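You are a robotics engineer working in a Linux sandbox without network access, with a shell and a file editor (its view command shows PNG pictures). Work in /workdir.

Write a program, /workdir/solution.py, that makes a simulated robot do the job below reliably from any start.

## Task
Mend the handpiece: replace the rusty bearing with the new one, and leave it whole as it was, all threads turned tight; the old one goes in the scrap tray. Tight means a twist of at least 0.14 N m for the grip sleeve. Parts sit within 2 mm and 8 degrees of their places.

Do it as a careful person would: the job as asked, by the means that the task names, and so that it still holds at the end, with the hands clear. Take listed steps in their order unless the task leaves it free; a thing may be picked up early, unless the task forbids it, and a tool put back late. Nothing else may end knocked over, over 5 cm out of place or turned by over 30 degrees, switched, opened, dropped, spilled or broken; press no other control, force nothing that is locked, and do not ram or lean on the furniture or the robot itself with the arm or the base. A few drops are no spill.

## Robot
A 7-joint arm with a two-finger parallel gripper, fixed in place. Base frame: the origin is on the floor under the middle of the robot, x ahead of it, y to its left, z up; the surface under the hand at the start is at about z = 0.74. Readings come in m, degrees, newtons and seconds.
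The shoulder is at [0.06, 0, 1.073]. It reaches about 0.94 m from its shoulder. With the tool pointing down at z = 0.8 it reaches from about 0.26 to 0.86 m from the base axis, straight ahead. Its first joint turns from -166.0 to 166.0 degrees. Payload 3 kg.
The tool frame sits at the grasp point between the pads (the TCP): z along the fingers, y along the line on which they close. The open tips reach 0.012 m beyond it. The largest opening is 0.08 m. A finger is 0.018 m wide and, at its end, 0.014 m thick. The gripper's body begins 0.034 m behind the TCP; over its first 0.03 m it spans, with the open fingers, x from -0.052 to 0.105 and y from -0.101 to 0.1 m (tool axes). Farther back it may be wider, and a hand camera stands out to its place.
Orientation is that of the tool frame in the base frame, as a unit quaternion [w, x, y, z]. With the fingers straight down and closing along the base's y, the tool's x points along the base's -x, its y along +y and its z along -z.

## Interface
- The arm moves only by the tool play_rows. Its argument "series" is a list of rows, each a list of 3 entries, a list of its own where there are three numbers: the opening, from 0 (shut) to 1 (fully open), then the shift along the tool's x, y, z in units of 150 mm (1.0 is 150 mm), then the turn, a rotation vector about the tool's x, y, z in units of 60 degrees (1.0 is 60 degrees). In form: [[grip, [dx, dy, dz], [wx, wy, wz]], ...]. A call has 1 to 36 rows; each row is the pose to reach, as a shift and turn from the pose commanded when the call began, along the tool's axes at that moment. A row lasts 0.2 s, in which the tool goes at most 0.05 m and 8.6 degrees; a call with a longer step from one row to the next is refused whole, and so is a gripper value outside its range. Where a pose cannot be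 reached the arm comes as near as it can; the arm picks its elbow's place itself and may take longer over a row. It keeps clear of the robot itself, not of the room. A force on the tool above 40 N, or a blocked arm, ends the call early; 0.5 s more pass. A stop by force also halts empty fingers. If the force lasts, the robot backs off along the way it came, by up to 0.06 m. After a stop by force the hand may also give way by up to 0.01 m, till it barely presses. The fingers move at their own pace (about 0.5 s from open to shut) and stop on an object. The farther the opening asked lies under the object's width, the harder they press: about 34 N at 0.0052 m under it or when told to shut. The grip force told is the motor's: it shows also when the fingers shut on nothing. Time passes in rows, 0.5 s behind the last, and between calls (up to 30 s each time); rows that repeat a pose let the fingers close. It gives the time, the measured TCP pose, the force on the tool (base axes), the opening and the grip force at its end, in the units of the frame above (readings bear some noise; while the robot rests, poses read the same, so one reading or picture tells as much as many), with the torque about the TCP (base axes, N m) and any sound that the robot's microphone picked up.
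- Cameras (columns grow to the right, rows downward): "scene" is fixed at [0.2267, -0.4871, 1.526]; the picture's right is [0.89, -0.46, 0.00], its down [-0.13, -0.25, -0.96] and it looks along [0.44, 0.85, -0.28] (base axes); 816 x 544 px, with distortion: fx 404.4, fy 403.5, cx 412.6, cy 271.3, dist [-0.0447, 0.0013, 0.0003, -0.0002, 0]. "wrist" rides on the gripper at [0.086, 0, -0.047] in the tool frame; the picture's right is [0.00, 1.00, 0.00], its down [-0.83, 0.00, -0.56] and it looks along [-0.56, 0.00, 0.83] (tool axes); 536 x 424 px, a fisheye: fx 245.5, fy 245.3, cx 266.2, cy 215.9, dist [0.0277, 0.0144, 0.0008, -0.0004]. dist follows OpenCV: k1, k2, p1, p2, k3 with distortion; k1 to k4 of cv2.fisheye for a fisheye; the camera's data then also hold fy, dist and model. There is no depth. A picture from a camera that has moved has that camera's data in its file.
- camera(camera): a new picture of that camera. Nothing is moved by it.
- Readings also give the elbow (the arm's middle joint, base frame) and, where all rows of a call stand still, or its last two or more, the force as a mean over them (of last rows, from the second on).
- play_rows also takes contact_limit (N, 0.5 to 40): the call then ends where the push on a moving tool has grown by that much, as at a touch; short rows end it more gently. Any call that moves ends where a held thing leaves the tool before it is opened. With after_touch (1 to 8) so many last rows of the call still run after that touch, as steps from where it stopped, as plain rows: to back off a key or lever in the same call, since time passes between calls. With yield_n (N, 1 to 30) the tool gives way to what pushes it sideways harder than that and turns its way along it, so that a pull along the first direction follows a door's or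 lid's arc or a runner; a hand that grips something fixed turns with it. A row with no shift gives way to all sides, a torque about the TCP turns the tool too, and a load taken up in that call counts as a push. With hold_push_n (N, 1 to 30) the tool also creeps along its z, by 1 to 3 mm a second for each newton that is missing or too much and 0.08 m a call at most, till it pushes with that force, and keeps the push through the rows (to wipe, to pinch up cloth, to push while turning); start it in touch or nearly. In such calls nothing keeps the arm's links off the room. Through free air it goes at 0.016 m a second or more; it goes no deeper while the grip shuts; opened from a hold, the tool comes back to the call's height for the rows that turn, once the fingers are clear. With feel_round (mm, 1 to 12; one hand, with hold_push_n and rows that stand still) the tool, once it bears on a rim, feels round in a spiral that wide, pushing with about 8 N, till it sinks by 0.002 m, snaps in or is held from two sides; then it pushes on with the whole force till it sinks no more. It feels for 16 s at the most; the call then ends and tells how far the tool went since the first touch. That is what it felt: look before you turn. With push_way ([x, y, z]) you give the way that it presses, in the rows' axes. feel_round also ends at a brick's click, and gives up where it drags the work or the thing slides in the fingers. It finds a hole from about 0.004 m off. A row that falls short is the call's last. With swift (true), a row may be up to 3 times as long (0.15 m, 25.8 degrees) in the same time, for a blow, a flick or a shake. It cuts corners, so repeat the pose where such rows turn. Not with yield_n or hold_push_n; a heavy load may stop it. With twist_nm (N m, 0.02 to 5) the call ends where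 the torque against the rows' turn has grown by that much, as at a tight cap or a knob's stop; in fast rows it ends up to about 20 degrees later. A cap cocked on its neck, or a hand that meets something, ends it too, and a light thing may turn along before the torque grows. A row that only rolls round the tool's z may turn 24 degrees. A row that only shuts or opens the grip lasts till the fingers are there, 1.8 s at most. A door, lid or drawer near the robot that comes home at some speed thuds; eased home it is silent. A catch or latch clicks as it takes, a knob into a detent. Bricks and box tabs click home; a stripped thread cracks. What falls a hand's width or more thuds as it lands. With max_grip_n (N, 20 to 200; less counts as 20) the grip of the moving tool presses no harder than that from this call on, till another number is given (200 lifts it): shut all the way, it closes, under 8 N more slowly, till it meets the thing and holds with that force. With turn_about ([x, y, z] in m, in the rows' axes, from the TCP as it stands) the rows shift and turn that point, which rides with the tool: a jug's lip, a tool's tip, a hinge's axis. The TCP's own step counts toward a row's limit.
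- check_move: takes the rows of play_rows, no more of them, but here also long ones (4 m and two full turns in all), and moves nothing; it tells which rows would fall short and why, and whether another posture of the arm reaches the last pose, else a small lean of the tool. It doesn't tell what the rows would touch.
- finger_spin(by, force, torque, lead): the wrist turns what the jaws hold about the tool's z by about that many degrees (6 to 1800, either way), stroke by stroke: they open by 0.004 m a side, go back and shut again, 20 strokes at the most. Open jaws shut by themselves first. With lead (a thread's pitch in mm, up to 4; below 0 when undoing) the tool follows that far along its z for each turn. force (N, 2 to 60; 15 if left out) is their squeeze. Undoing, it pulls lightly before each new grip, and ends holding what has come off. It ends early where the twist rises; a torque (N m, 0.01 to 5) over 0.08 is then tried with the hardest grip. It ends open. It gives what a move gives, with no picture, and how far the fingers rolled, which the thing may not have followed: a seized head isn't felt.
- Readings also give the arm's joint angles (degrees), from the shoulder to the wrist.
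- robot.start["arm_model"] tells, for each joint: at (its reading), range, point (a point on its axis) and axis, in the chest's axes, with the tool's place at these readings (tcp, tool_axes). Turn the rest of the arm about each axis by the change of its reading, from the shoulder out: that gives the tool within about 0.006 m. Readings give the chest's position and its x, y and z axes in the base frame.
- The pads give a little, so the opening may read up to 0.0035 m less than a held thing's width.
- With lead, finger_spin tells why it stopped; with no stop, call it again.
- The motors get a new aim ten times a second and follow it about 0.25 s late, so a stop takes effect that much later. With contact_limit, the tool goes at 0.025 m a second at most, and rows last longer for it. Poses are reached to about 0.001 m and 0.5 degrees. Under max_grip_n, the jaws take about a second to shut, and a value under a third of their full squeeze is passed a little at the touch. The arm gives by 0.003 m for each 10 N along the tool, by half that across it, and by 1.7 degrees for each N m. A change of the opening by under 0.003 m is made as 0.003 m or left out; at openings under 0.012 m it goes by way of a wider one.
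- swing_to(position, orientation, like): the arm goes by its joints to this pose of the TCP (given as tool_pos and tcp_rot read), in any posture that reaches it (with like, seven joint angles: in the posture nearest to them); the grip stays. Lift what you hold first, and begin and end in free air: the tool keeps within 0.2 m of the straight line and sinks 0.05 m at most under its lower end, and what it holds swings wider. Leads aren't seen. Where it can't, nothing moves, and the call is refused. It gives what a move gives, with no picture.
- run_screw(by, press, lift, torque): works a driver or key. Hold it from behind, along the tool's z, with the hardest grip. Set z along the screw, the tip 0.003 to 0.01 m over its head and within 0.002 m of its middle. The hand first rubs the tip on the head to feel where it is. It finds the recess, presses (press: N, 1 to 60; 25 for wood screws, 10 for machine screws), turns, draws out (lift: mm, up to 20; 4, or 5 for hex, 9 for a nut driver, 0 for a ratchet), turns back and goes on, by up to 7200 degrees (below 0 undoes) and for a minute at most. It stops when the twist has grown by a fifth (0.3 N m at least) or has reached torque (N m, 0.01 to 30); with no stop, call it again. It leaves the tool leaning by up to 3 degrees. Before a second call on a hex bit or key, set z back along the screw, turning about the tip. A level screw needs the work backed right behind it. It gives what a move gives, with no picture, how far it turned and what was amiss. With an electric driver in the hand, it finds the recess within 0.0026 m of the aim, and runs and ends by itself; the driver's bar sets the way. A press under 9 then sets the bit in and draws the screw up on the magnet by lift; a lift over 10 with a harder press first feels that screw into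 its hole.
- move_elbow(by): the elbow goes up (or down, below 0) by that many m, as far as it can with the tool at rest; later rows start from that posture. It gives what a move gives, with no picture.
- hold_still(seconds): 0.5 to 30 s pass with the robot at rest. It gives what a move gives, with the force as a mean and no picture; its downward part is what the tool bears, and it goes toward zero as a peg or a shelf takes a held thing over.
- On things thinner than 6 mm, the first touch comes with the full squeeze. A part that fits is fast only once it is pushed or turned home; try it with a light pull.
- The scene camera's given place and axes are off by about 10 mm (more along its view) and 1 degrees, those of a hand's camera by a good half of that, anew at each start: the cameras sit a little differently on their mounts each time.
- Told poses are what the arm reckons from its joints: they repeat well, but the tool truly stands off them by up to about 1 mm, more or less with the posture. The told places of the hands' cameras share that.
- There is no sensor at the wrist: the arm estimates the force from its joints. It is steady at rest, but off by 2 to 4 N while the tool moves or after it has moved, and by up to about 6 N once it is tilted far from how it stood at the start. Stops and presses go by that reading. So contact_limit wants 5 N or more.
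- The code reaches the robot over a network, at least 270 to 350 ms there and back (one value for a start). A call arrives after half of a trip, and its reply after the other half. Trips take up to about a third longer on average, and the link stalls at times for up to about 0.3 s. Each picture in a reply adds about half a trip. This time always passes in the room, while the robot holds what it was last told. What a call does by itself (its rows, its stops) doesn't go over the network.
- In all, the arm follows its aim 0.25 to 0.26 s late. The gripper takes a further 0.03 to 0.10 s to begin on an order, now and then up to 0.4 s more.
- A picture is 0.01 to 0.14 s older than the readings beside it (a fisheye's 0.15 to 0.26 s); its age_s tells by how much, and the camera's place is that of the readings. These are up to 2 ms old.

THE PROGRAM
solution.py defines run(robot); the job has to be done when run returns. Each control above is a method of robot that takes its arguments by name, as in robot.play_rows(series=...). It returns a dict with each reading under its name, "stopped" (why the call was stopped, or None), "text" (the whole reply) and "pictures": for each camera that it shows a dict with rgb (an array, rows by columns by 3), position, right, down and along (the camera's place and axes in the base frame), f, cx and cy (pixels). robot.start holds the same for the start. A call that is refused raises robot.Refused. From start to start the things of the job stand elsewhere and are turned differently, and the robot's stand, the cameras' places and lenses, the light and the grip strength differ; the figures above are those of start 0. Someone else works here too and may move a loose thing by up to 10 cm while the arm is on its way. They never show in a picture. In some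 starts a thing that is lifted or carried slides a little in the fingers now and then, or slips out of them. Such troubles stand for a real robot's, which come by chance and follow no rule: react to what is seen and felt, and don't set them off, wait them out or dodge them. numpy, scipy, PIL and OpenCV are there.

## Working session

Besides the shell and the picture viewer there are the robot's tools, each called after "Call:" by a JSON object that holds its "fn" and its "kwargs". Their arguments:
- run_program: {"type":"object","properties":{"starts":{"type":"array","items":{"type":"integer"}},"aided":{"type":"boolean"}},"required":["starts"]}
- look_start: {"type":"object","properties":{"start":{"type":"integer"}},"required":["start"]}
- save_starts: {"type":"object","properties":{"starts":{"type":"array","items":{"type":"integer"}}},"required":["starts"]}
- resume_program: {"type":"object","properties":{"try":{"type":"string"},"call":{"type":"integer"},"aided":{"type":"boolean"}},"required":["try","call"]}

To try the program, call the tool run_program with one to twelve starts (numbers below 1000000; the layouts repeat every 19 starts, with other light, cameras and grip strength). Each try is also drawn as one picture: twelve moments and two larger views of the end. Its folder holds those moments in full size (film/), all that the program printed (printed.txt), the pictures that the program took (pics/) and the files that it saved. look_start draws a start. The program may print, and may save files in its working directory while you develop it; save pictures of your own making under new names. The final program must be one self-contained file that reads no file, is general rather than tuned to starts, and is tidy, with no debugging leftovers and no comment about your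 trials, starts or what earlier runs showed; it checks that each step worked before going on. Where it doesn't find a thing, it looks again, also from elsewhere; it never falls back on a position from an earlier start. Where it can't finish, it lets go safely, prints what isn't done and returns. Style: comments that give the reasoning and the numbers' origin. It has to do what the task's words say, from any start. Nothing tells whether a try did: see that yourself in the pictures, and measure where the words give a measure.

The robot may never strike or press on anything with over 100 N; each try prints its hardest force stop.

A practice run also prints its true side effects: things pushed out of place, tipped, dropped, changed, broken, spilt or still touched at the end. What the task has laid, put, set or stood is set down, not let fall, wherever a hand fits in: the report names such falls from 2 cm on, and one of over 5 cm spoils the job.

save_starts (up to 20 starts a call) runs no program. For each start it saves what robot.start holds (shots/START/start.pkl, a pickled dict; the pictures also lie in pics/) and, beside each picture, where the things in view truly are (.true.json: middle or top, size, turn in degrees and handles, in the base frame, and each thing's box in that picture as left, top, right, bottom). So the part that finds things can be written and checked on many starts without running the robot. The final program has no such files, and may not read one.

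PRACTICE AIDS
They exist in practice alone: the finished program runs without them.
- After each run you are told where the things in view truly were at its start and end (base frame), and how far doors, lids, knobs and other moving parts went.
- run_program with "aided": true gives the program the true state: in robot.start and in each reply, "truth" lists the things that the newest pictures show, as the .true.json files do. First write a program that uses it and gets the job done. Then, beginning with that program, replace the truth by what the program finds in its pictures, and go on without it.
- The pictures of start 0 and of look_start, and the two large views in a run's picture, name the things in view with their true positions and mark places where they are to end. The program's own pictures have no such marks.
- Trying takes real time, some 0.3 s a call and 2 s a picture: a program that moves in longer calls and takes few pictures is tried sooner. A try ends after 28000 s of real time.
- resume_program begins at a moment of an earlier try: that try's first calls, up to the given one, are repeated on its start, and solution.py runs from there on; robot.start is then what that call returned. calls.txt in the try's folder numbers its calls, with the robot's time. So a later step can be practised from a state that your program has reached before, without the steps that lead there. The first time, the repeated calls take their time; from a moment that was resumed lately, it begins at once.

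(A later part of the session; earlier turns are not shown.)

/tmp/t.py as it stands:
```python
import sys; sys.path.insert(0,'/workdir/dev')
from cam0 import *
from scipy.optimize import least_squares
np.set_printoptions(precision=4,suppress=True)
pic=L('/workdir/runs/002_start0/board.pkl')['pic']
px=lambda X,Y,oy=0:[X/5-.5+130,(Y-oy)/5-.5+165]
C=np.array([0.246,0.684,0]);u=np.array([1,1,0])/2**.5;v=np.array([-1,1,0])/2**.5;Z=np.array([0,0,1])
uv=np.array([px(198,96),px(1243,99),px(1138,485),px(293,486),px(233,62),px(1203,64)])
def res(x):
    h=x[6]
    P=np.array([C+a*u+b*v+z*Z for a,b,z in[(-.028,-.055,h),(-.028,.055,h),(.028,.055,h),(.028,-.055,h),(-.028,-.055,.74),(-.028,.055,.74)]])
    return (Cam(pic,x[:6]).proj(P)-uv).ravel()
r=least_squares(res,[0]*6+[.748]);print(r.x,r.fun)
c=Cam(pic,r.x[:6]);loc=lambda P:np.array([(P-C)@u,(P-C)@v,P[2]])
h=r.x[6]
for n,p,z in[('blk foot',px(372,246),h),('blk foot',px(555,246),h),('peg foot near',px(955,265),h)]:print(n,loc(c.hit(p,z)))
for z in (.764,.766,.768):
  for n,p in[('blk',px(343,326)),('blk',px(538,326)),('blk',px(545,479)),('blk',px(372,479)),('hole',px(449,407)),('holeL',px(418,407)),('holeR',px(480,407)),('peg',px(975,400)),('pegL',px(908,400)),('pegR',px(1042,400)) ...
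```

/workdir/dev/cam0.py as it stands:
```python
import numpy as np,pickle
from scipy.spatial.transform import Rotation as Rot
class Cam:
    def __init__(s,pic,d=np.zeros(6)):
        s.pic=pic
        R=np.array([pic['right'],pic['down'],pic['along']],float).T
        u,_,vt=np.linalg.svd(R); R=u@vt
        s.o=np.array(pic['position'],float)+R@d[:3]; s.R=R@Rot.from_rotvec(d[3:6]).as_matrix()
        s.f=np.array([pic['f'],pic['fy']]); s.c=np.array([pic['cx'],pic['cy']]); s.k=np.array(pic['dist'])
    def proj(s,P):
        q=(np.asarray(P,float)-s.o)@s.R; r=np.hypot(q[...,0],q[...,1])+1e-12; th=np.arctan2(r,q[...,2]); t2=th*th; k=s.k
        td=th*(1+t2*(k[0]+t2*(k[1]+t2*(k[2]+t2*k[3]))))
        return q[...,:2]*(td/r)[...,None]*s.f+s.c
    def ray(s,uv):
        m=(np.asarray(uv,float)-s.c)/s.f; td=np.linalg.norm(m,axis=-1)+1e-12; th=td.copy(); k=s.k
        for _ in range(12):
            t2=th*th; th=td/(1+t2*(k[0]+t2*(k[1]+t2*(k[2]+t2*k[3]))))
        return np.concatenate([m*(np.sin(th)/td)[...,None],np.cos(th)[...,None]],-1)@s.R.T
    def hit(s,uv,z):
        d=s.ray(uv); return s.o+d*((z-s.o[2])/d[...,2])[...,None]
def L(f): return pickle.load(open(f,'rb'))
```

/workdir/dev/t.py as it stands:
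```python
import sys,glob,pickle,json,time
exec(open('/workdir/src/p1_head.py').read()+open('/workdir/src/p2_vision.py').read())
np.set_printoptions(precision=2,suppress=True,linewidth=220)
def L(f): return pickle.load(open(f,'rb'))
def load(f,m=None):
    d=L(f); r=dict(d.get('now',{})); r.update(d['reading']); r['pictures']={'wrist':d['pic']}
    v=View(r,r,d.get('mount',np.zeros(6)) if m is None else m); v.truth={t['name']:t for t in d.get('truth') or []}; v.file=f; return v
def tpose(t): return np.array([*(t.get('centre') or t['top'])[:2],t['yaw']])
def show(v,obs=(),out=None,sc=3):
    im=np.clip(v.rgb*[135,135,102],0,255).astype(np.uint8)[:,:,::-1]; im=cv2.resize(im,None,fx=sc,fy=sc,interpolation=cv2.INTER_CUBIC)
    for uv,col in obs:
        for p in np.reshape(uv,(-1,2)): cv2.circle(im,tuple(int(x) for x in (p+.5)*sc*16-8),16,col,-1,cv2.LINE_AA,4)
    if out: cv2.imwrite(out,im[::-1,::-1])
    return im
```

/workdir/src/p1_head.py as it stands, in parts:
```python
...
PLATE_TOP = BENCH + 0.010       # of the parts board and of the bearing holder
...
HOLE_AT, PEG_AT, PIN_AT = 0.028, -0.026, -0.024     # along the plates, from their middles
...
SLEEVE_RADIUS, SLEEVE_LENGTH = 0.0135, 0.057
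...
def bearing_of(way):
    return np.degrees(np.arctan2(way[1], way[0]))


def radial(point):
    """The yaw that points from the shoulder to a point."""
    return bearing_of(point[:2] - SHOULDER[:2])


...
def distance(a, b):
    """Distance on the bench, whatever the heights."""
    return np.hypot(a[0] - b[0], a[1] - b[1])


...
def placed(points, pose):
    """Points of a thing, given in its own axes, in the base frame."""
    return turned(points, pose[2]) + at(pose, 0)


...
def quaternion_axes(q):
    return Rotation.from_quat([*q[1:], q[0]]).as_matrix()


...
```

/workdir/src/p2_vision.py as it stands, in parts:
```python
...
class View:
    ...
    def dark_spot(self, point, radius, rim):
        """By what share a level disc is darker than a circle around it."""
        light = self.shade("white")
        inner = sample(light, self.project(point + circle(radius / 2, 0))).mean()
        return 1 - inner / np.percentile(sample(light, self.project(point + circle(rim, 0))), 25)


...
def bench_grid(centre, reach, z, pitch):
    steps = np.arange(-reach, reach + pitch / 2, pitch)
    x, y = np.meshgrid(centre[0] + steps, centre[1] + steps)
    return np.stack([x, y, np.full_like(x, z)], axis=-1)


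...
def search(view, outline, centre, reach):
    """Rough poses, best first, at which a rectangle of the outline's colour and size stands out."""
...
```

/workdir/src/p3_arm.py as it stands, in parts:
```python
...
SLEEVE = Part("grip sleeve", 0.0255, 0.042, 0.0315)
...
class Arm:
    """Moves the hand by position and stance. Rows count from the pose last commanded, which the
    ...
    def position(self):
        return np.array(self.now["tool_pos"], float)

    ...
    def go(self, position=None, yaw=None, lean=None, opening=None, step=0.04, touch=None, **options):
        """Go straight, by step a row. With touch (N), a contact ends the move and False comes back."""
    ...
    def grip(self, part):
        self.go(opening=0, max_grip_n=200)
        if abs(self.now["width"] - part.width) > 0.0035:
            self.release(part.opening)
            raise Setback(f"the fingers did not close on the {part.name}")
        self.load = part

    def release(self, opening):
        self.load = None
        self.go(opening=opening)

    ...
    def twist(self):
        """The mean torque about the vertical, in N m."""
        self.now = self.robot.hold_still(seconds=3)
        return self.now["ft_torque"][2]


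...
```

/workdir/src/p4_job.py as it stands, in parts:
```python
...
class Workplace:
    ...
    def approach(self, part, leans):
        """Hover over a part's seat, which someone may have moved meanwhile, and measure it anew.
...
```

```bash
cd /workdir && cat > dev/lg.sh <<'E'
#!/bin/bash
# lg.sh run from_pattern n_before n_after
f=/workdir/runs/$1/log.txt; n=$(grep -n -m1 -- "$2" $f | cut -d: -f1); sed -n "$((n>$3?n-$3:1)),$((n+$4))p" $f | sed 's/ play / /; s/, /,/g; s/  */ /g' | cut -c1-170
E
chmod +x dev/lg.sh; echo == 2; dev/lg.sh 016_start2 "stance rusty" 0 42; echo == 18; tail -22 runs/016_start18/log.txt | sed 's/ play / /; s/, /,/g; s/  */ /g' | cut -c1-170
```

```text
== 2
 > stance rusty bearing [0.8089 0.0503 0.865 ] [ 0. -0.06 0. ]
 187.2 take_off/over_home/travel [0.8109,0.2357,0.9397] y-40 l1 F [-2.5,-0.4,0.6] T -0.07 w 0.0418 0.1 J3 -5 
 189.4 take_off/over_home/travel [0.8085,0.05,0.94] y0 l0 F [-0.5,0.5,0.5] T -0.02 w 0.03 0.0 J3 -1 
 pic 017_bring-take-take_off 
 > is_home ['rusty bearing'] True
 191.7 bring/take/take_off [0.8088,0.0502,0.8799] y-0 l0 F [-0.5,-1.1,1.2] T -0.05 w 0.03 0.1 J3 -1 
 193.3 take/take_off/close_on [0.8087,0.0501,0.8649] y-0 l0 F [-1.8,-2.2,0.1] T -0.07 w 0.03 0.1 J3 -1 8 
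 194.7 take_off/close_on/grip [0.8087,0.05,0.865] y-0 l0 F [-1.6,-2.2,0.3] T -0.08 w 0.016 40.1 J3 -1 
 196.8 bring/take/take_off [0.8085,0.0502,0.9012] y-0 l0 F [-0.5,-1.5,-0.7] T -0.23 w 0.016 40.2 J3 -1 
 > stance rusty bearing [ 0.9117 -0.0408 0.751 ] [14.57 -0.06 24. ]
 198.8 park/approach/travel [0.8086,0.0503,0.9399] y-0 l0 F [-2.7,-1.9,-0.7] T -0.2 w 0.016 39.9 J3 -1 
 200.8 park/approach/travel [0.9115,-0.0408,0.9403] y0 l24 F [-0.9,-1.6,-0.4] T 0.07 w 0.016 39.6 J3 -0 
 pic 018_bring-park-approach 
 203.3 bring/park/approach [0.9124,-0.0417,0.796] y0 l24 F [0.0,-0.6,-0.2] T 0.12 w 0.016 39.7 J3 0 
 pic 019_bring-park-approach 
 > track tray True [ 9.1260e-01 -4.1600e-02 8.6432e+01] [ 9.10800e-01 -4.08000e-02 8.64399e+01] 0.76
 205.3 bring/park [0.9107,-0.0404,0.7737] y0 l24 F [-0.5,-0.5,1.1] T 0.24 w 0.016 40.2 J3 0 
 207.1 bring/park [0.9112,-0.0404,0.7599] y0 l24 F [-1.2,-1.6,4.7] T 0.14 w 0.016 40.1 J3 0 6 
 pic 020_bring-park 
 > track tray False [ 9.10800e-01 -4.08000e-02 8.64399e+01] [ 9.26300e-01 -4.78000e-02 8.21501e+01] 0.32
 pic 021_bring-park 
 > identify ['tray'] [ 0.968 -0.0475 85.8971]
 > stance rusty bearing [ 0.968 -0.0475 0.751 ] [ 6.815e+01 -6.000e-02 2.400e+01]
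 211.7 park/approach/travel [0.9105,-0.0408,0.9401] y0 l24 F [0.3,0.3,1.4] T 0.0 w 0.016 40.5 J3 -0 
 213.3 park/approach/travel [0.9424,-0.0447,0.9395] y0 l24 F [-1.0,-0.2,1.6] T 0.04 w 0.016 40.0 J3 0 
 > stance rusty bearing [ 0.968 -0.0475 0.751 ] [ 6.815e+01 -6.000e-02 2.400e+01]
 215.0 park/approach/travel [0.9425,-0.0446,0.9397] y0 l24 F [-1.2,-0.4,1.6] T 0.05 w 0.016 39.5 J3 0 
 > stance rusty bearing [ 0.968 -0.0475 0.751 ] [ 6.815e+01 -6.000e-02 2.400e+01]
 216.7 park/approach/travel [0.9425,-0.0446,0.9397] y0 l24 F [-1.2,-0.4,1.7] T 0.06 w 0.016 40.6 J3 0 
 > stance rusty bearing [ 0.968 -0.0475 0.751 ] [ 6.815e+01 -6.000e-02 2.400e+01]
 218.4 park/approach/travel [0.9425,-0.0446,0.9396] y0 l24 F [-1.2,-0.3,1.6] T 0.04 w 0.016 40.5 J3 0 
 > stance rusty bearing [ 0.968 -0.0475 0.751 ] [ 6.815e+01 -6.000e-02 2.400e+01]
 220.1 park/approach/travel [0.9425,-0.0446,0.9396] y0 l24 F [-1.3,-0.5,1.6] T 0.06 w 0.016 40.1 J3 0 
 221.4 withdraw [0.9401,-0.0453,0.9851] y0 l24 F [-0.8,-0.4,-0.4] T -0.07 w 0.016 40.1 J3 0 
mount [-3.4 -1.4 -2.3 -1.5 -0.2 2.4] home [ 0.80889029 0.05025981 -0.06326432] {'board': array([8.08912487e-01,2.10333629e-01,2.69958623e+02]),'holder': array([ 7.6339894
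== 18
 428.8 take/pick_up/close_on [0.3356,0.7356,0.781] y85 l0 F [-3.7,0.6,0.0] T 0.14 w 0.0338 0.0 J3 16 8 
 430.3 pick_up/close_on/grip [0.3357,0.7356,0.7812] y85 l0 F [-3.7,0.6,0.1] T 0.11 w 0.0186 31.7 J3 17 
 432.1 bring/take/pick_up [0.3359,0.7356,0.7926] y85 l0 F [-2.8,-1.6,-1.9] T -0.03 w 0.0186 30.6 J3 17 
 pic 035_bring-take-pick_up 
 434.7 bring/take/pick_up [0.3358,0.7357,0.8262] y85 l0 F [-2.2,-0.3,-1.2] T 0.01 w 0.0186 31.6 J3 17 
 436.8 bring/fit/look_from_above [0.3356,0.7353,0.9398] y85 l0 F [-1.7,-0.1,-2.5] T 0.11 w 0.0186 30.4 J3 18 
 pic 036_bring-fit-look_from_above 
 > stance polisher [0.4295 0.6416 0.9052] [ 0. 44.97 0. ]
 439.4 fit/over_home/travel [0.4299,0.6409,0.9396] y45 l0 F [-2.0,1.5,-0.3] T 0.06 w 0.0186 30.8 J3 12 
 pic 037_bring-fit 
 > sag [] 0.000799999999999898
 > shank_tip [] [-0.0008 0.0004 -0. ]
 > sag [] 0.000799999999999898
 > shank_tip [] [-0.0005 0.0012 -0. ]
 > sag [] 0.000799999999999898
 441.4 bring/fit/insert [0.4297,0.6415,0.9217] y45 l0 F [-3.5,-0.7,-0.6] T 0.05 w 0.0186 30.6 J3 12 
 443.3 bring/fit/insert [0.4297,0.6413,0.9145] y45 l0 F [-1.5,1.5,-0.6] T 0.0 w 0.0186 30.3 J3 12 18 
 444.9 bring/fit/insert [0.4298,0.6414,0.909] y45 l0 F [-3.4,-3.5,9.9] T 0.19 w 0.0186 30.7 J3 12 18 
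 446.8 bring/fit/release [0.4299,0.6414,0.9089] y45 l0 F [-1.8,-0.4,-0.8] T 0.2 w 0.0346 0.1 J3 12 
 448.1 bring [0.4301,0.6418,0.9031] y45 l0 F [-1.4,0.0,-1.0] T 0.19 w 0.0346 0.1 J3 12 
 449.7 withdraw [0.4302,0.6415,1.0203] y45 l0 F [-2.5,-0.4,-1.2] T 0.12 w 0.0346 0.0 J3 13 
mount [ 4.3 -8.8 7.8 -7.7 1.2 0.2] home [ 0.42945382 0.6415959 44.97429098] {'board': array([ 0.31573853, 0.75485679,314.91707921]),'holder': array([ 0.48650368, 0.497979
```

```bash
cd /workdir && echo == 13; dev/lg.sh 016_start13 "stance rusty" 0 36; echo == 4;  dev/lg.sh 016_start4 "is_seated \['grip sleeve'\] False" 10 3; grep -n "is_seated\|stance grip" runs/016_start4/log.txt | head
```

```text
== 13
 > stance rusty bearing [6.085e-01 6.000e-04 8.650e-01] [0. 0.02 0. ]
 180.6 take_off/over_home/travel [0.6086,0.1862,0.94] y-40 l0 F [1.2,0.7,-0.7] T -0.22 w 0.0426 0.1 J3 30 
 183.0 take_off/over_home/travel [0.6103,0.0002,0.9401] y0 l0 F [1.6,1.0,0.6] T -0.12 w 0.0304 0.1 J3 32 
 pic 017_bring-take-take_off 
 > is_home ['rusty bearing'] True
 185.5 bring/take/take_off [0.61,0.0005,0.88] y0 l0 F [1.7,0.4,0.9] T -0.04 w 0.0304 0.0 J3 28 
 187.3 take/take_off/close_on [0.6093,0.0005,0.8652] y0 l0 F [0.5,-0.3,1.2] T -0.06 w 0.0304 0.0 J3 27 8 
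 188.8 take_off/close_on/grip [0.6093,0.0005,0.8653] y0 l0 F [0.5,-0.5,1.1] T -0.06 w 0.0157 41.6 J3 27 
 190.8 bring/take/take_off [0.6097,0.0002,0.9013] y0 l0 F [0.1,-0.8,0.3] T -0.19 w 0.0157 42.2 J3 29 
 > stance rusty bearing [ 0.7059 -0.0277 0.751 ] [ 2.62 160.02 0. ]
 192.9 park/approach/travel [0.6094,0.0008,0.94] y0 l0 F [0.8,0.3,1.1] T -0.23 w 0.0157 41.8 J3 30 
 197.5 park/approach/travel [0.6929,-0.0232,0.9393] y-223 l0 F [0.8,1.1,0.8] T -0.11 w 0.0157 41.5 J3 48 
 199.2 park/approach/travel [0.7067,-0.027,0.9396] y-200 l0 F [0.0,0.0,0.4] T -0.08 w 0.0157 41.8 J3 50 
 pic 018_bring-park-approach 
 201.8 bring/park/approach [0.7056,-0.0279,0.7957] y-200 l0 F [1.4,-0.7,0.3] T -0.19 w 0.0157 42.0 J3 39 
 pic 019_bring-park-approach 
 203.8 bring/park [0.7065,-0.0277,0.7737] y-200 l0 F [1.1,0.9,0.7] T -0.12 w 0.0157 41.8 J3 38 
 205.7 bring/park [0.707,-0.0282,0.7582] y-200 l0 F [0.9,0.6,2.1] T -0.06 w 0.0157 41.6 J3 36 6 
 pic 020_bring-park 
 207.7 bring/park/release [0.7069,-0.0282,0.7583] y-200 l0 F [1.3,0.6,2.3] T -0.08 w 0.0238 0.1 J3 36 
 209.2 bring/park [0.7066,-0.0277,0.7786] y-200 l0 F [1.2,0.4,1.1] T -0.12 w 0.0299 0.0 J3 39 
 pic 021_bring-park 
 > is_seated ['rusty bearing'] True
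 > shared_lean ['new bearing'] 0
 > stance new bearing [ 0.5635 -0.0789 0.766 ] [ 0.6 60.02 0. ]
 212.7 pick_up/approach/travel [0.7068,-0.0274,0.9398] y-200 l0 F [0.9,-0.8,0.4] T -0.15 w 0.0299 0.0 J3 50 
 216.4 pick_up/approach/travel [0.5645,-0.0804,0.9405] y60 l0 F [1.6,-0.1,0.4] T -0.1 w 0.0328 0.2 J3 42 ['heard: thud']
 pic 022_take-pick_up-approach 
 219.0 take/pick_up/approach [0.563,-0.0791,0.8111] y60 l0 F [2.0,0.2,-0.4] T -0.33 w 0.0328 0.0 J3 31 
 pic 023_take-pick_up-approach 
 > is_seated ['new bearing'] True
 222.6 take/pick_up/close_on [0.5634,-0.079,0.7659] y60 l0 F [1.4,1.5,1.2] T -0.07 w 0.0328 0.1 J3 25 8 
 224.1 pick_up/close_on/grip [0.5633,-0.0789,0.7658] y60 l0 F [1.3,1.3,1.0] T -0.07 w 0.0159 41.8 J3 25 
 226.2 bring/take/pick_up [0.5631,-0.079,0.7779] y60 l0 F [1.1,0.6,0.9] T -0.08 w 0.0159 42.0 J3 26 
 pic 024_bring-take-pick_up 
 228.8 bring/take/pick_up [0.5633,-0.0794,0.8109] y60 l0 F [1.2,0.1,-0.1] T -0.24 w 0.0159 41.5 J3 30 
 > stance new bearing [6.085e-01 6.000e-04 8.620e-01] [0. 0.02 0. ]
== 4
 260.2 fit/over_home/travel [0.3936,0.6786,0.9399] y45 l0 F [1.2,0.5,0.3] T -0.2 w 0.0316 0.0 J3 10 
 261.5 fit/over_home/travel [0.3937,0.6786,0.9398] y45 l0 F [1.3,0.6,0.3] T -0.2 w 0.0316 0.0 J3 10 
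 pic 027_bring-fit 
 > is_home ['new bearing'] True
 > shared_lean ['grip sleeve'] 16
 > stance grip sleeve [0.2624 0.8126 0.7815] [ 3.72 84.95 16. ]
 264.9 pick_up/approach/travel [0.2629,0.8133,0.94] y85 l16 F [1.3,-0.2,-1.3] T -0.11 w 0.0416 0.0 J3 18 
 pic 028_take-pick_up-approach 
 267.5 take/pick_up/approach [0.2628,0.813,0.8267] y84 l16 F [-0.6,-1.3,-1.2] T -0.18 w 0.0416 0.0 J3 17 
 pic 029_take-pick_up-approach 
 > is_seated ['grip sleeve'] False
 269.3 bring [0.2629,0.8129,0.8267] y84 l16 F [-0.7,-1.3,-1.1] T -0.17 w 0.0416 0.1 J3 17 
 > stance grip sleeve [0.3936 0.6784 0.8595] [ 0. 44.95 0. ]
 271.5 whereabouts/over_home/travel [0.2624,0.813,0.9397] y84 l16 F [1.2,-1.8,-1.0] T -0.1 w 0.0416 0.0 J3 18 
47:     > is_seated ['polisher'] True
49:     > stance grip sleeve [0.3936 0.6784 0.8595] [ 0.   44.95  0.  ]
60:     > stance grip sleeve [0.3936 0.6784 0.8595] [ 2.   44.95 16.  ]
68:     > stance grip sleeve [0.262  0.8118 0.7815] [ 3.7  84.95 16.  ]
81:     > is_seated ['grip sleeve'] True
107:     > is_seated ['rusty bearing'] True
120:     > is_seated ['new bearing'] True
139:     > stance grip sleeve [0.2624 0.8126 0.7815] [ 3.72 84.95 16.  ]
144:     > is_seated ['grip sleeve'] False
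146:     > stance grip sleeve [0.3936 0.6784 0.8595] [ 0.   44.95  0.  ]
```

```bash
cd /workdir && cat > dev/v.py <<'E'
# v.py cols scale x0,y0,x1,y1 run:k,k,k ...   -> /tmp/m.png (rotated so that ahead is up)
exec(open('/workdir/dev/t.py').read())
cols,sc=int(sys.argv[1]),float(sys.argv[2]); x0,y0,x1,y1=map(int,sys.argv[3].split(','))
ims=[]
for a in sys.argv[4:]:
    r,ks=a.split(':')
    for k in ks.split(','):
        v=load(glob.glob(f'/workdir/runs/{r}/{int(k):03d}_*.pkl')[0]); im=show(v,sc=1)[::-1,::-1][y0:y1,x0:x1]
        im=cv2.resize(np.ascontiguousarray(im),None,fx=sc,fy=sc,interpolation=cv2.INTER_CUBIC); cv2.putText(im,r[4:]+':'+k,(3,14),0,0.5,(0,255,255),1); ims.append(im)
while len(ims)%cols: ims.append(ims[0]*0)
cv2.imwrite('/tmp/m.png',np.vstack([np.hstack(ims[i:i+cols]) for i in range(0,len(ims),cols)]))
E
python3 dev/v.py 4 1.3 120,20,420,280 016_start2:19,20 016_start13:20,21 016_start4:16,17,28,29 016_start3:21,24,27,30; dev/lg.sh 016_start3 "stance rusty" 8 50 | grep -v "travel\|stance"
```

```text
 > sag [] 0.0011999999999998956
 199.0 bring/park/insert [0.263,0.7394,0.8055] y75 l0 F [-1.6,-0.4,2.0] T 0.06 w 0.0253 35.7 J3 16 
 201.4 bring/park/insert [0.2633,0.7397,0.7833] y75 l0 F [-0.2,-0.8,3.5] T 0.07 w 0.0253 36.4 J3 16 6 
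 pic 015_bring-park 
 203.4 bring/park/release [0.2633,0.7398,0.7806] y75 l0 F [-1.0,-0.4,2.7] T 0.05 w 0.0333 0.2 J3 16 
 205.4 bring/park [0.2638,0.7389,0.8475] y75 l0 F [-0.2,0.9,0.5] T -0.27 w 0.0422 0.0 J3 17 
 pic 016_bring-park 
 > is_seated ['grip sleeve'] True
 pic 017_bring-take-take_off 
 > is_home ['rusty bearing'] True
 212.4 bring/take/take_off [0.3957,0.6074,0.8803] y45 l0 F [-0.8,-0.2,0.1] T 0.04 w 0.0304 0.0 J3 12 
 214.3 take/take_off/close_on [0.3957,0.607,0.8648] y45 l0 F [-2.1,0.3,0.3] T 0.07 w 0.0304 0.1 J3 12 8 
 215.7 take_off/close_on/grip [0.3952,0.6073,0.865] y45 l0 F [-2.0,0.0,0.9] T 0.05 w 0.0157 36.3 J3 12 
 217.8 bring/take/take_off [0.3959,0.6075,0.9015] y45 l0 F [-0.8,1.1,0.7] T -0.18 w 0.0157 35.7 J3 12 
 pic 018_bring-park-approach 
 > track tray True [ 0.5905 0.548 124.7599] [ 0.593 0.5473 125.0419] 1.0
 225.0 bring/park/approach [0.5927,0.5478,0.7956] y65 l16 F [-0.6,1.7,0.6] T -0.2 w 0.0157 35.9 J3 14 
 pic 019_bring-park-approach 
 > track tray True [ 0.593 0.5473 125.0419] [ 0.5917 0.5465 125.1719] 1.0
 227.1 bring/park [0.5917,0.5469,0.7739] y65 l16 F [-0.1,1.4,0.8] T -0.04 w 0.0157 36.0 J3 14 
 228.9 bring/park [0.5919,0.5468,0.7589] y65 l16 F [-2.4,0.6,2.6] T -0.06 w 0.0157 36.1 J3 13 6 
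 pic 020_bring-park 
 231.0 bring/park/release [0.5918,0.5467,0.759] y65 l16 F [-1.3,0.7,2.6] T 0.01 w 0.0237 0.0 J3 13 
 232.5 bring/park [0.5911,0.5467,0.778] y65 l16 F [-0.2,0.7,-0.3] T -0.14 w 0.0298 0.0 J3 14 
 pic 021_bring-park 
 > track tray True [ 0.5908 0.5461 124.7725] [ 0.5949 0.5453 125.3994] 0.87
 > is_seated ['rusty bearing'] False
 234.5 bring/park/grip [0.5912,0.5468,0.7781] y65 l16 F [-0.1,0.8,-0.2] T -0.15 w 0.0157 36.0 J3 14 
 pic 022_bring-park-approach 
 241.3 bring/park/approach [0.5963,0.5465,0.7959] y65 l16 F [-1.8,0.6,-0.1] T -0.11 w 0.0157 35.7 J3 14 
 pic 023_bring-park-approach 
 243.3 bring/park [0.5953,0.545,0.7744] y65 l16 F [-2.4,1.7,0.3] T -0.14 w 0.0157 36.2 J3 14 
 245.4 bring/park [0.5958,0.5455,0.7587] y65 l16 F [-0.9,1.7,1.0] T 0.01 w 0.0157 35.9 J3 13 6 
 pic 024_bring-park 
 247.3 bring/park/release [0.5957,0.5454,0.7587] y65 l16 F [-0.7,1.7,3.2] T 0.06 w 0.0237 0.1 J3 13 
 248.9 bring/park [0.5954,0.5452,0.7783] y65 l16 F [-1.6,1.0,1.0] T -0.15 w 0.0298 0.2 J3 14 
 pic 025_bring-park 
 > track tray True [ 0.5942 0.5449 125.0979] [ 0.5978 0.5439 125.6261] 0.85
 > is_seated ['rusty bearing'] False
 251.2 bring/park/grip [0.5955,0.5452,0.7786] y65 l16 F [-0.3,0.4,0.8] T -0.17 w 0.0157 35.9 J3 14 
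 pic 026_bring-park-approach 
 > track tray True [ 0.5978 0.5439 125.6261] [ 0.5994 0.5448 125.4419] 1.0
 258.0 bring/park/approach [0.5993,0.5452,0.7961] y65 l16 F [0.5,1.5,0.9] T -0.06 w 0.0157 35.6 J3 14 
 pic 027_bring-park-approach 
 260.0 bring/park [0.5982,0.5443,0.7739] y65 l16 F [-1.1,1.1,0.0] T -0.09 w 0.0157 36.1 J3 14 
 261.9 bring/park [0.5982,0.5443,0.7588] y65 l16 F [-2.6,2.2,2.1] T -0.01 w 0.0157 35.8 J3 14 6 
 pic 028_bring-park 
```

View /tmp/m.png

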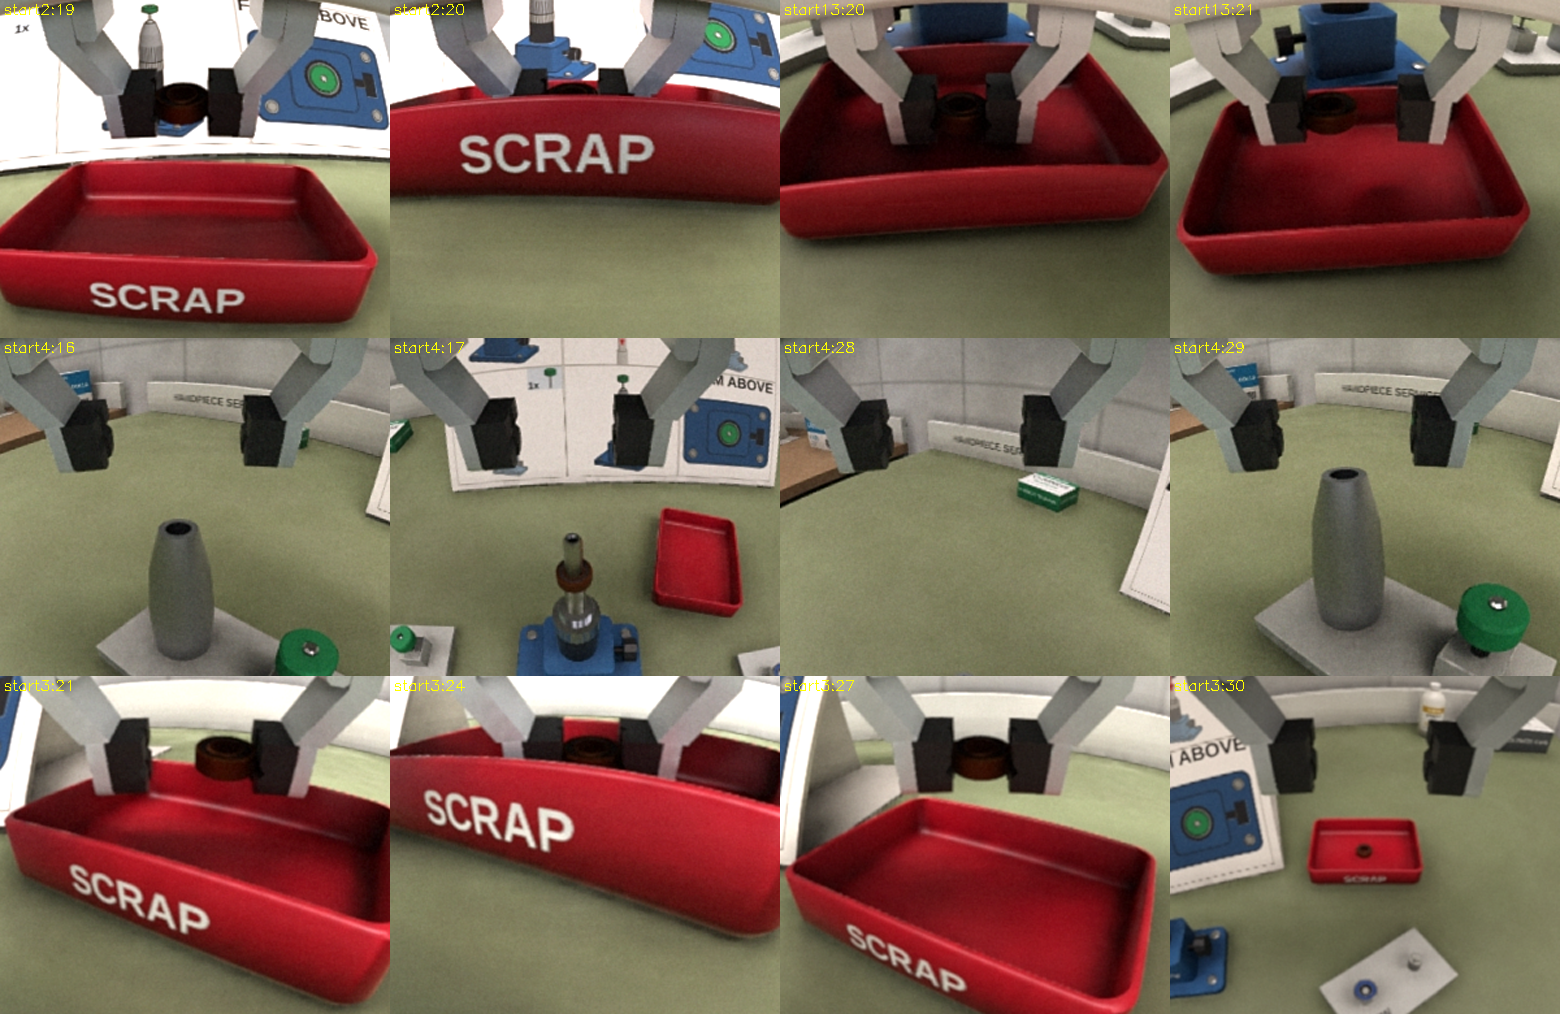

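```bash
cd /workdir && grep -n "finger_spin" runs/016_start13/calls.txt runs/016_start3/calls.txt; grep -n "tighten/spin" runs/016_start{13,3,5,18}/log.txt | sed 's/, /,/g' | cut -c1-220; cat > dev/x1.py <<'E'

def run(robot):
    arm=Arm(robot); p=arm.position.copy(); y0=radial(p)
    def sl():
        t=[t for t in robot.camera(camera="wrist").get("truth",[]) if t["name"]=="grip sleeve"]
        return t[0]["yaw"] if t else None
    def yw(): return bearing_of(quaternion_axes(arm.now["tcp_rot"])[:,1])
    print("begin",sl())
    for k in range(7):
        arm.go(p,y0+20,0,SLEEVE.opening); f0=arm.now["ft_torque"][2]
        arm.grip(SLEEVE); arm.go(yaw=arm.yaw-40); m=arm.now["ft_torque"][2]
        a=arm.twist(); ya=yw(); ja=arm.now["joint angles"][6]; arm.release(SLEEVE.opening); b=arm.twist(); yb=yw()
        print(k,"T",f0,m,a,b,"diff %.2f"%(a-b),"dyaw %.2f"%(yb-ya),"true",sl())
E
cat src/p1_head.py src/p2_vision.py src/p3_arm.py dev/x1.py > solution.py
```

```text
runs/016_start13/calls.txt:37:37 135.1 s finger_spin
runs/016_start13/calls.txt:38:38 153.0 s finger_spin
runs/016_start13/calls.txt:112:112 342.1 s finger_spin
runs/016_start13/calls.txt:113:113 365.1 s finger_spin
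runs/016_start3/calls.txt:37:37 138.0 s finger_spin
runs/016_start3/calls.txt:38:38 181.9 s finger_spin
runs/016_start3/calls.txt:135:135 398.6 s finger_spin
runs/016_start3/calls.txt:136:136 421.1 s finger_spin
runs/016_start13/log.txt:155: 342.1 tighten/spin fing [0.6082,-0.0001,0.8572] y-99 l1 F [1.8,0.4,0.7] T -0.24 w 0.0394 0.2 J3 -9   ['fingers rolled: 1000.0']
runs/016_start13/log.txt:156: 365.1 tighten/spin fing [0.6082,0.0002,0.8574] y61 l1 F [-0.3,-0.9,0.8] T -0.15 w 0.0394 0.1 J3 -2  the twist at the wrist rose to the torque asked for ['fingers rolled: 69.0']
runs/016_start3/log.txt:184: 398.6 tighten/spin fing [0.3945,0.6067,0.8582] y-65 l1 F [-0.4,0.2,1.1] T -0.08 w 0.0403 0.2 J3 -15   ['fingers rolled: 1010.0']
runs/016_start3/log.txt:185: 421.1 tighten/spin fing [0.395,0.6066,0.8586] y38 l1 F [-1.4,-0.1,1.2] T -0.06 w 0.0394 0.0 J3 6  the twist at the wrist rose to the torque asked for ['fingers rolled: 64.0']
runs/016_start5/log.txt:164: 351.3 tighten/spin fing [0.3575,0.5726,0.8529] y-65 l1 F [2.4,0.4,1.4] T -0.11 w 0.0402 0.1 J3 -17   ['fingers rolled: 1010.0']
runs/016_start5/log.txt:165: 373.1 tighten/spin fing [0.3584,0.5719,0.8526] y30 l1 F [3.7,1.5,-1.0] T 0.23 w 0.0406 0.0 J3 4  the twist at the wrist rose to the torque asked for ['fingers rolled: 63.0']
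runs/016_start18/log.txt:160: 351.1 tighten/spin fing [0.4301,0.6417,0.8596] y-56 l1 F [-1.5,-2.1,-1.5] T 0.09 w 0.0392 0.1 J3 -6   ['fingers rolled: 1000.0']
runs/016_start18/log.txt:161: 372.6 tighten/spin fing [0.4299,0.6417,0.8595] y42 l1 F [-0.3,-0.8,-1.6] T -0.03 w 0.0392 0.1 J3 11  the twist at the wrist rose to the torque asked for ['fingers rolled: 63.0']
```

Call:
{"fn": "resume_program", "kwargs": {"try": "016_start3", "call": 136, "aided": true}}

```text
start 3: the program ran to its end; ended at 532 s after 50 calls; force stops 0; side effects: none; picture: runs/017_start3/film.png
truly, at the start (base frame, m): new bearing middle [0.468, 0.454, 0.765], turned -19.0 degrees; grip sleeve middle [0.395, 0.607, 0.853], turned -45.0 degrees; rubber polisher middle [0.395, 0.607, 0.892], turned -45.0 degrees; scrap tray top [0.591, 0.547, 0.744], turned -55.0 degrees; parts board middle [0.281, 0.72, 0.754], turned -45.0 degrees
truly, at the end (base frame, m): grip sleeve middle [0.395, 0.607, 0.853], turned -30.0 degrees; rubber polisher middle [0.301, 0.701, 0.767], turned -45.0 degrees; rusty bearing middle [0.599, 0.546, 0.747], turned -3.0 degrees; scrap tray top [0.598, 0.544, 0.744], turned -55.0 degrees; parts board middle [0.281, 0.72, 0.754], turned -45.0 degrees; leaflet middle [0.437, 0.81, 0.873], turned -41.0 degrees; bearing holder middle [0.491, 0.446, 0.753], turned -19.0 degrees; scrap tray middle [0.598, 0.544, 0.751], turned -55.0 degrees
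begin -30.0
0 T 0.22 0.16 0.11 -0.04 diff 0.15 dyaw -0.62 true -30.0
1 T -0.01 0.56 0.44 0.2 diff 0.24 dyaw -0.51 true -30.0
2 T 0.06 0.46 0.38 0.05 diff 0.33 dyaw -0.51 true -30.0
3 T 0.0 0.35 0.23 0.03 diff 0.20 dyaw -0.51 true -30.0
4 T 0.04 0.42 0.36 -0.01 diff 0.37 dyaw -0.47 true -30.0
5 T 0.09 0.29 0.26 0.01 diff 0.25 dyaw -0.47 true -30.0
6 T -0.02 0.35 0.28 0.09 diff 0.19 dyaw -0.47 true -30.0
```

Call:
{"fn": "resume_program", "kwargs": {"try": "016_start13", "call": 113, "aided": true}}

```text
start 13: the program ran to its end; ended at 476 s after 50 calls; force stops 0; side effects: motor worn was dropped, not set down; picture: runs/018_start13/film.png
truly, at the start (base frame, m): new bearing middle [0.562, -0.079, 0.765], turned -74.0 degrees; grip sleeve middle [0.608, 0.0, 0.853], turned -90.0 degrees; rubber polisher middle [0.608, 0.0, 0.892], turned -90.0 degrees; scrap tray top [0.705, -0.028, 0.744], turned -105.0 degrees
truly, at the end (base frame, m): grip sleeve middle [0.608, 0.0, 0.853], turned 105.0 degrees; rubber polisher middle [0.609, 0.132, 0.767], turned -130.0 degrees; rusty bearing middle [0.558, -0.016, 0.748], turned 79.0 degrees; scrap tray top [0.705, -0.028, 0.744], turned -105.0 degrees; scrap tray middle [0.705, -0.028, 0.751], turned -105.0 degrees; bearing holder middle [0.569, -0.102, 0.753], turned -74.0 degrees; parts board middle [0.608, 0.16, 0.754], turned -90.0 degrees; leaflet middle [0.926, -0.051, 0.873], turned -94.0 degrees
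begin 105.0
0 T -0.12 -0.08 -0.12 -0.17 diff 0.05 dyaw 0.00 true 105.0
1 T -0.18 -0.01 -0.07 -0.19 diff 0.12 dyaw 0.00 true 105.0
2 T -0.13 -0.14 -0.13 -0.16 diff 0.03 dyaw 0.00 true 105.0
3 T -0.2 -0.07 -0.06 -0.18 diff 0.12 dyaw 0.00 true 105.0
4 T -0.32 -0.02 -0.07 -0.16 diff 0.09 dyaw 0.00 true 105.0
5 T -0.18 -0.02 -0.02 -0.17 diff 0.15 dyaw -0.45 true 105.0
6 T -0.2 -0.14 -0.18 -0.24 diff 0.06 dyaw 0.00 true 105.0
```

```bash
cd /workdir && cat > /tmp/a.py <<'E'
exec(open('/workdir/dev/t.py').read())
import re
for r in ['014_start7']+['016_start%d'%k for k in (2,3,4,5,13,18)]:
    out=[]
    for f in sorted(glob.glob(f'runs/{r}/*.pkl')):
        if not re.search('park.pkl|approach.pkl',f): continue
        d=L(f); v=load(f)
        if 'board' not in d['poses']: continue
        top=placed([PEG_AT,0,PLATE_TOP+SLEEVE_LENGTH],d['poses']['board'])
        if distance(top,v.tcp)>0.07 or v.tcp[2]<0.8: continue
        g=bench_grid(top,0.003,top[2],0.0015).reshape(-1,3)
        out.append('%s z%.2f w%d %.2f/%.2f'%(f.split('/')[-1][:3],v.tcp[2],v.opening*1e3,v.dark_spot(top,0.003,0.0063),max(v.dark_spot(p,0.003,0.0063) for p in g)))
    print(r,' | '.join(out[:12]))
E
python3 /tmp/a.py
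```

```text
014_start7 007 z0.94 w18 -0.09/-0.02 | 008 z0.83 w18 -0.02/-0.01 | 009 z0.94 w18 -0.07/-0.03 | 010 z0.83 w18 -0.03/-0.01 | 012 z0.85 w34 -0.06/0.03 | 014 z0.94 w25 -0.09/-0.04 | 015 z0.83 w25 -0.09/-0.06 | 017 z0.85 w41 0.87/0.89 | 034 z0.94 w42 0.85/0.86 | 035 z0.83 w42 0.90/0.90 | 041 z0.94 w33 -0.12/0.01 | 042 z0.83 w33 -0.04/-0.01
016_start2 008 z0.94 w18 -0.29/-0.05 | 009 z0.83 w18 -0.04/-0.01 | 011 z0.85 w34 -0.02/0.01 | 013 z0.94 w25 -0.10/-0.03 | 014 z0.83 w25 -0.03/-0.03 | 016 z0.85 w41 0.89/0.90
016_start3 008 z0.94 w18 -0.58/-0.01 | 009 z0.83 w18 -0.19/0.13 | 011 z0.85 w34 0.08/0.14 | 013 z0.94 w25 -0.93/-0.04 | 014 z0.83 w25 -0.07/-0.02 | 016 z0.85 w42 0.92/0.93 | 035 z0.94 w41 0.83/0.86 | 036 z0.83 w41 0.87/0.94 | 041 z0.94 w33 -0.64/-0.03 | 042 z0.83 w33 -0.19/0.15
016_start4 008 z0.94 w19 -0.04/-0.00 | 009 z0.83 w19 -2.03/0.03 | 011 z0.85 w34 -2.10/-0.03 | 013 z0.94 w25 -0.75/0.05 | 014 z0.83 w25 -0.03/-0.01 | 016 z0.85 w41 0.34/0.86 | 028 z0.94 w41 0.86/0.90 | 029 z0.83 w41 -0.14/0.75 | 031 z0.94 w41 0.76/0.90 | 032 z0.83 w41 -0.19/0.78 | 034 z0.94 w41 0.78/0.88 | 035 z0.83 w41 -0.07/0.74
016_start5 008 z0.94 w18 -0.06/0.02 | 009 z0.83 w18 -0.09/-0.04 | 011 z0.85 w34 -0.07/0.06 | 013 z0.94 w25 -0.04/-0.01 | 014 z0.83 w25 -0.08/-0.05 | 016 z0.85 w41 0.89/0.90 | 027 z0.94 w41 0.76/0.87 | 028 z0.83 w41 0.90/0.92 | 033 z0.94 w34 -0.09/-0.01 | 034 z0.83 w34 -0.10/-0.05
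016_start13 008 z0.94 w18 -0.13/-0.05 | 009 z0.83 w18 -0.05/0.01 | 011 z0.85 w34 -0.06/-0.00 | 013 z0.94 w25 -0.10/-0.03 | 014 z0.83 w25 -0.08/-0.04 | 016 z0.85 w42 0.89/0.90 | 027 z0.94 w41 0.86/0.88 | 028 z0.83 w41 0.92/0.93 | 033 z0.94 w33 -0.17/-0.02 | 034 z0.83 w33 -0.04/0.00
016_start18 008 z0.94 w18 -0.01/0.03 | 009 z0.83 w18 -0.01/0.01 | 011 z0.85 w34 -0.02/-0.00 | 013 z0.94 w25 -0.83/-0.06 | 014 z0.83 w25 -0.08/-0.02 | 016 z0.85 w42 0.90/0.92 | 027 z0.94 w41 0.89/0.90 | 028 z0.83 w41 0.80/0.82 | 033 z0.94 w33 -0.02/0.01 | 034 z0.83 w33 -3.64/-0.06
```

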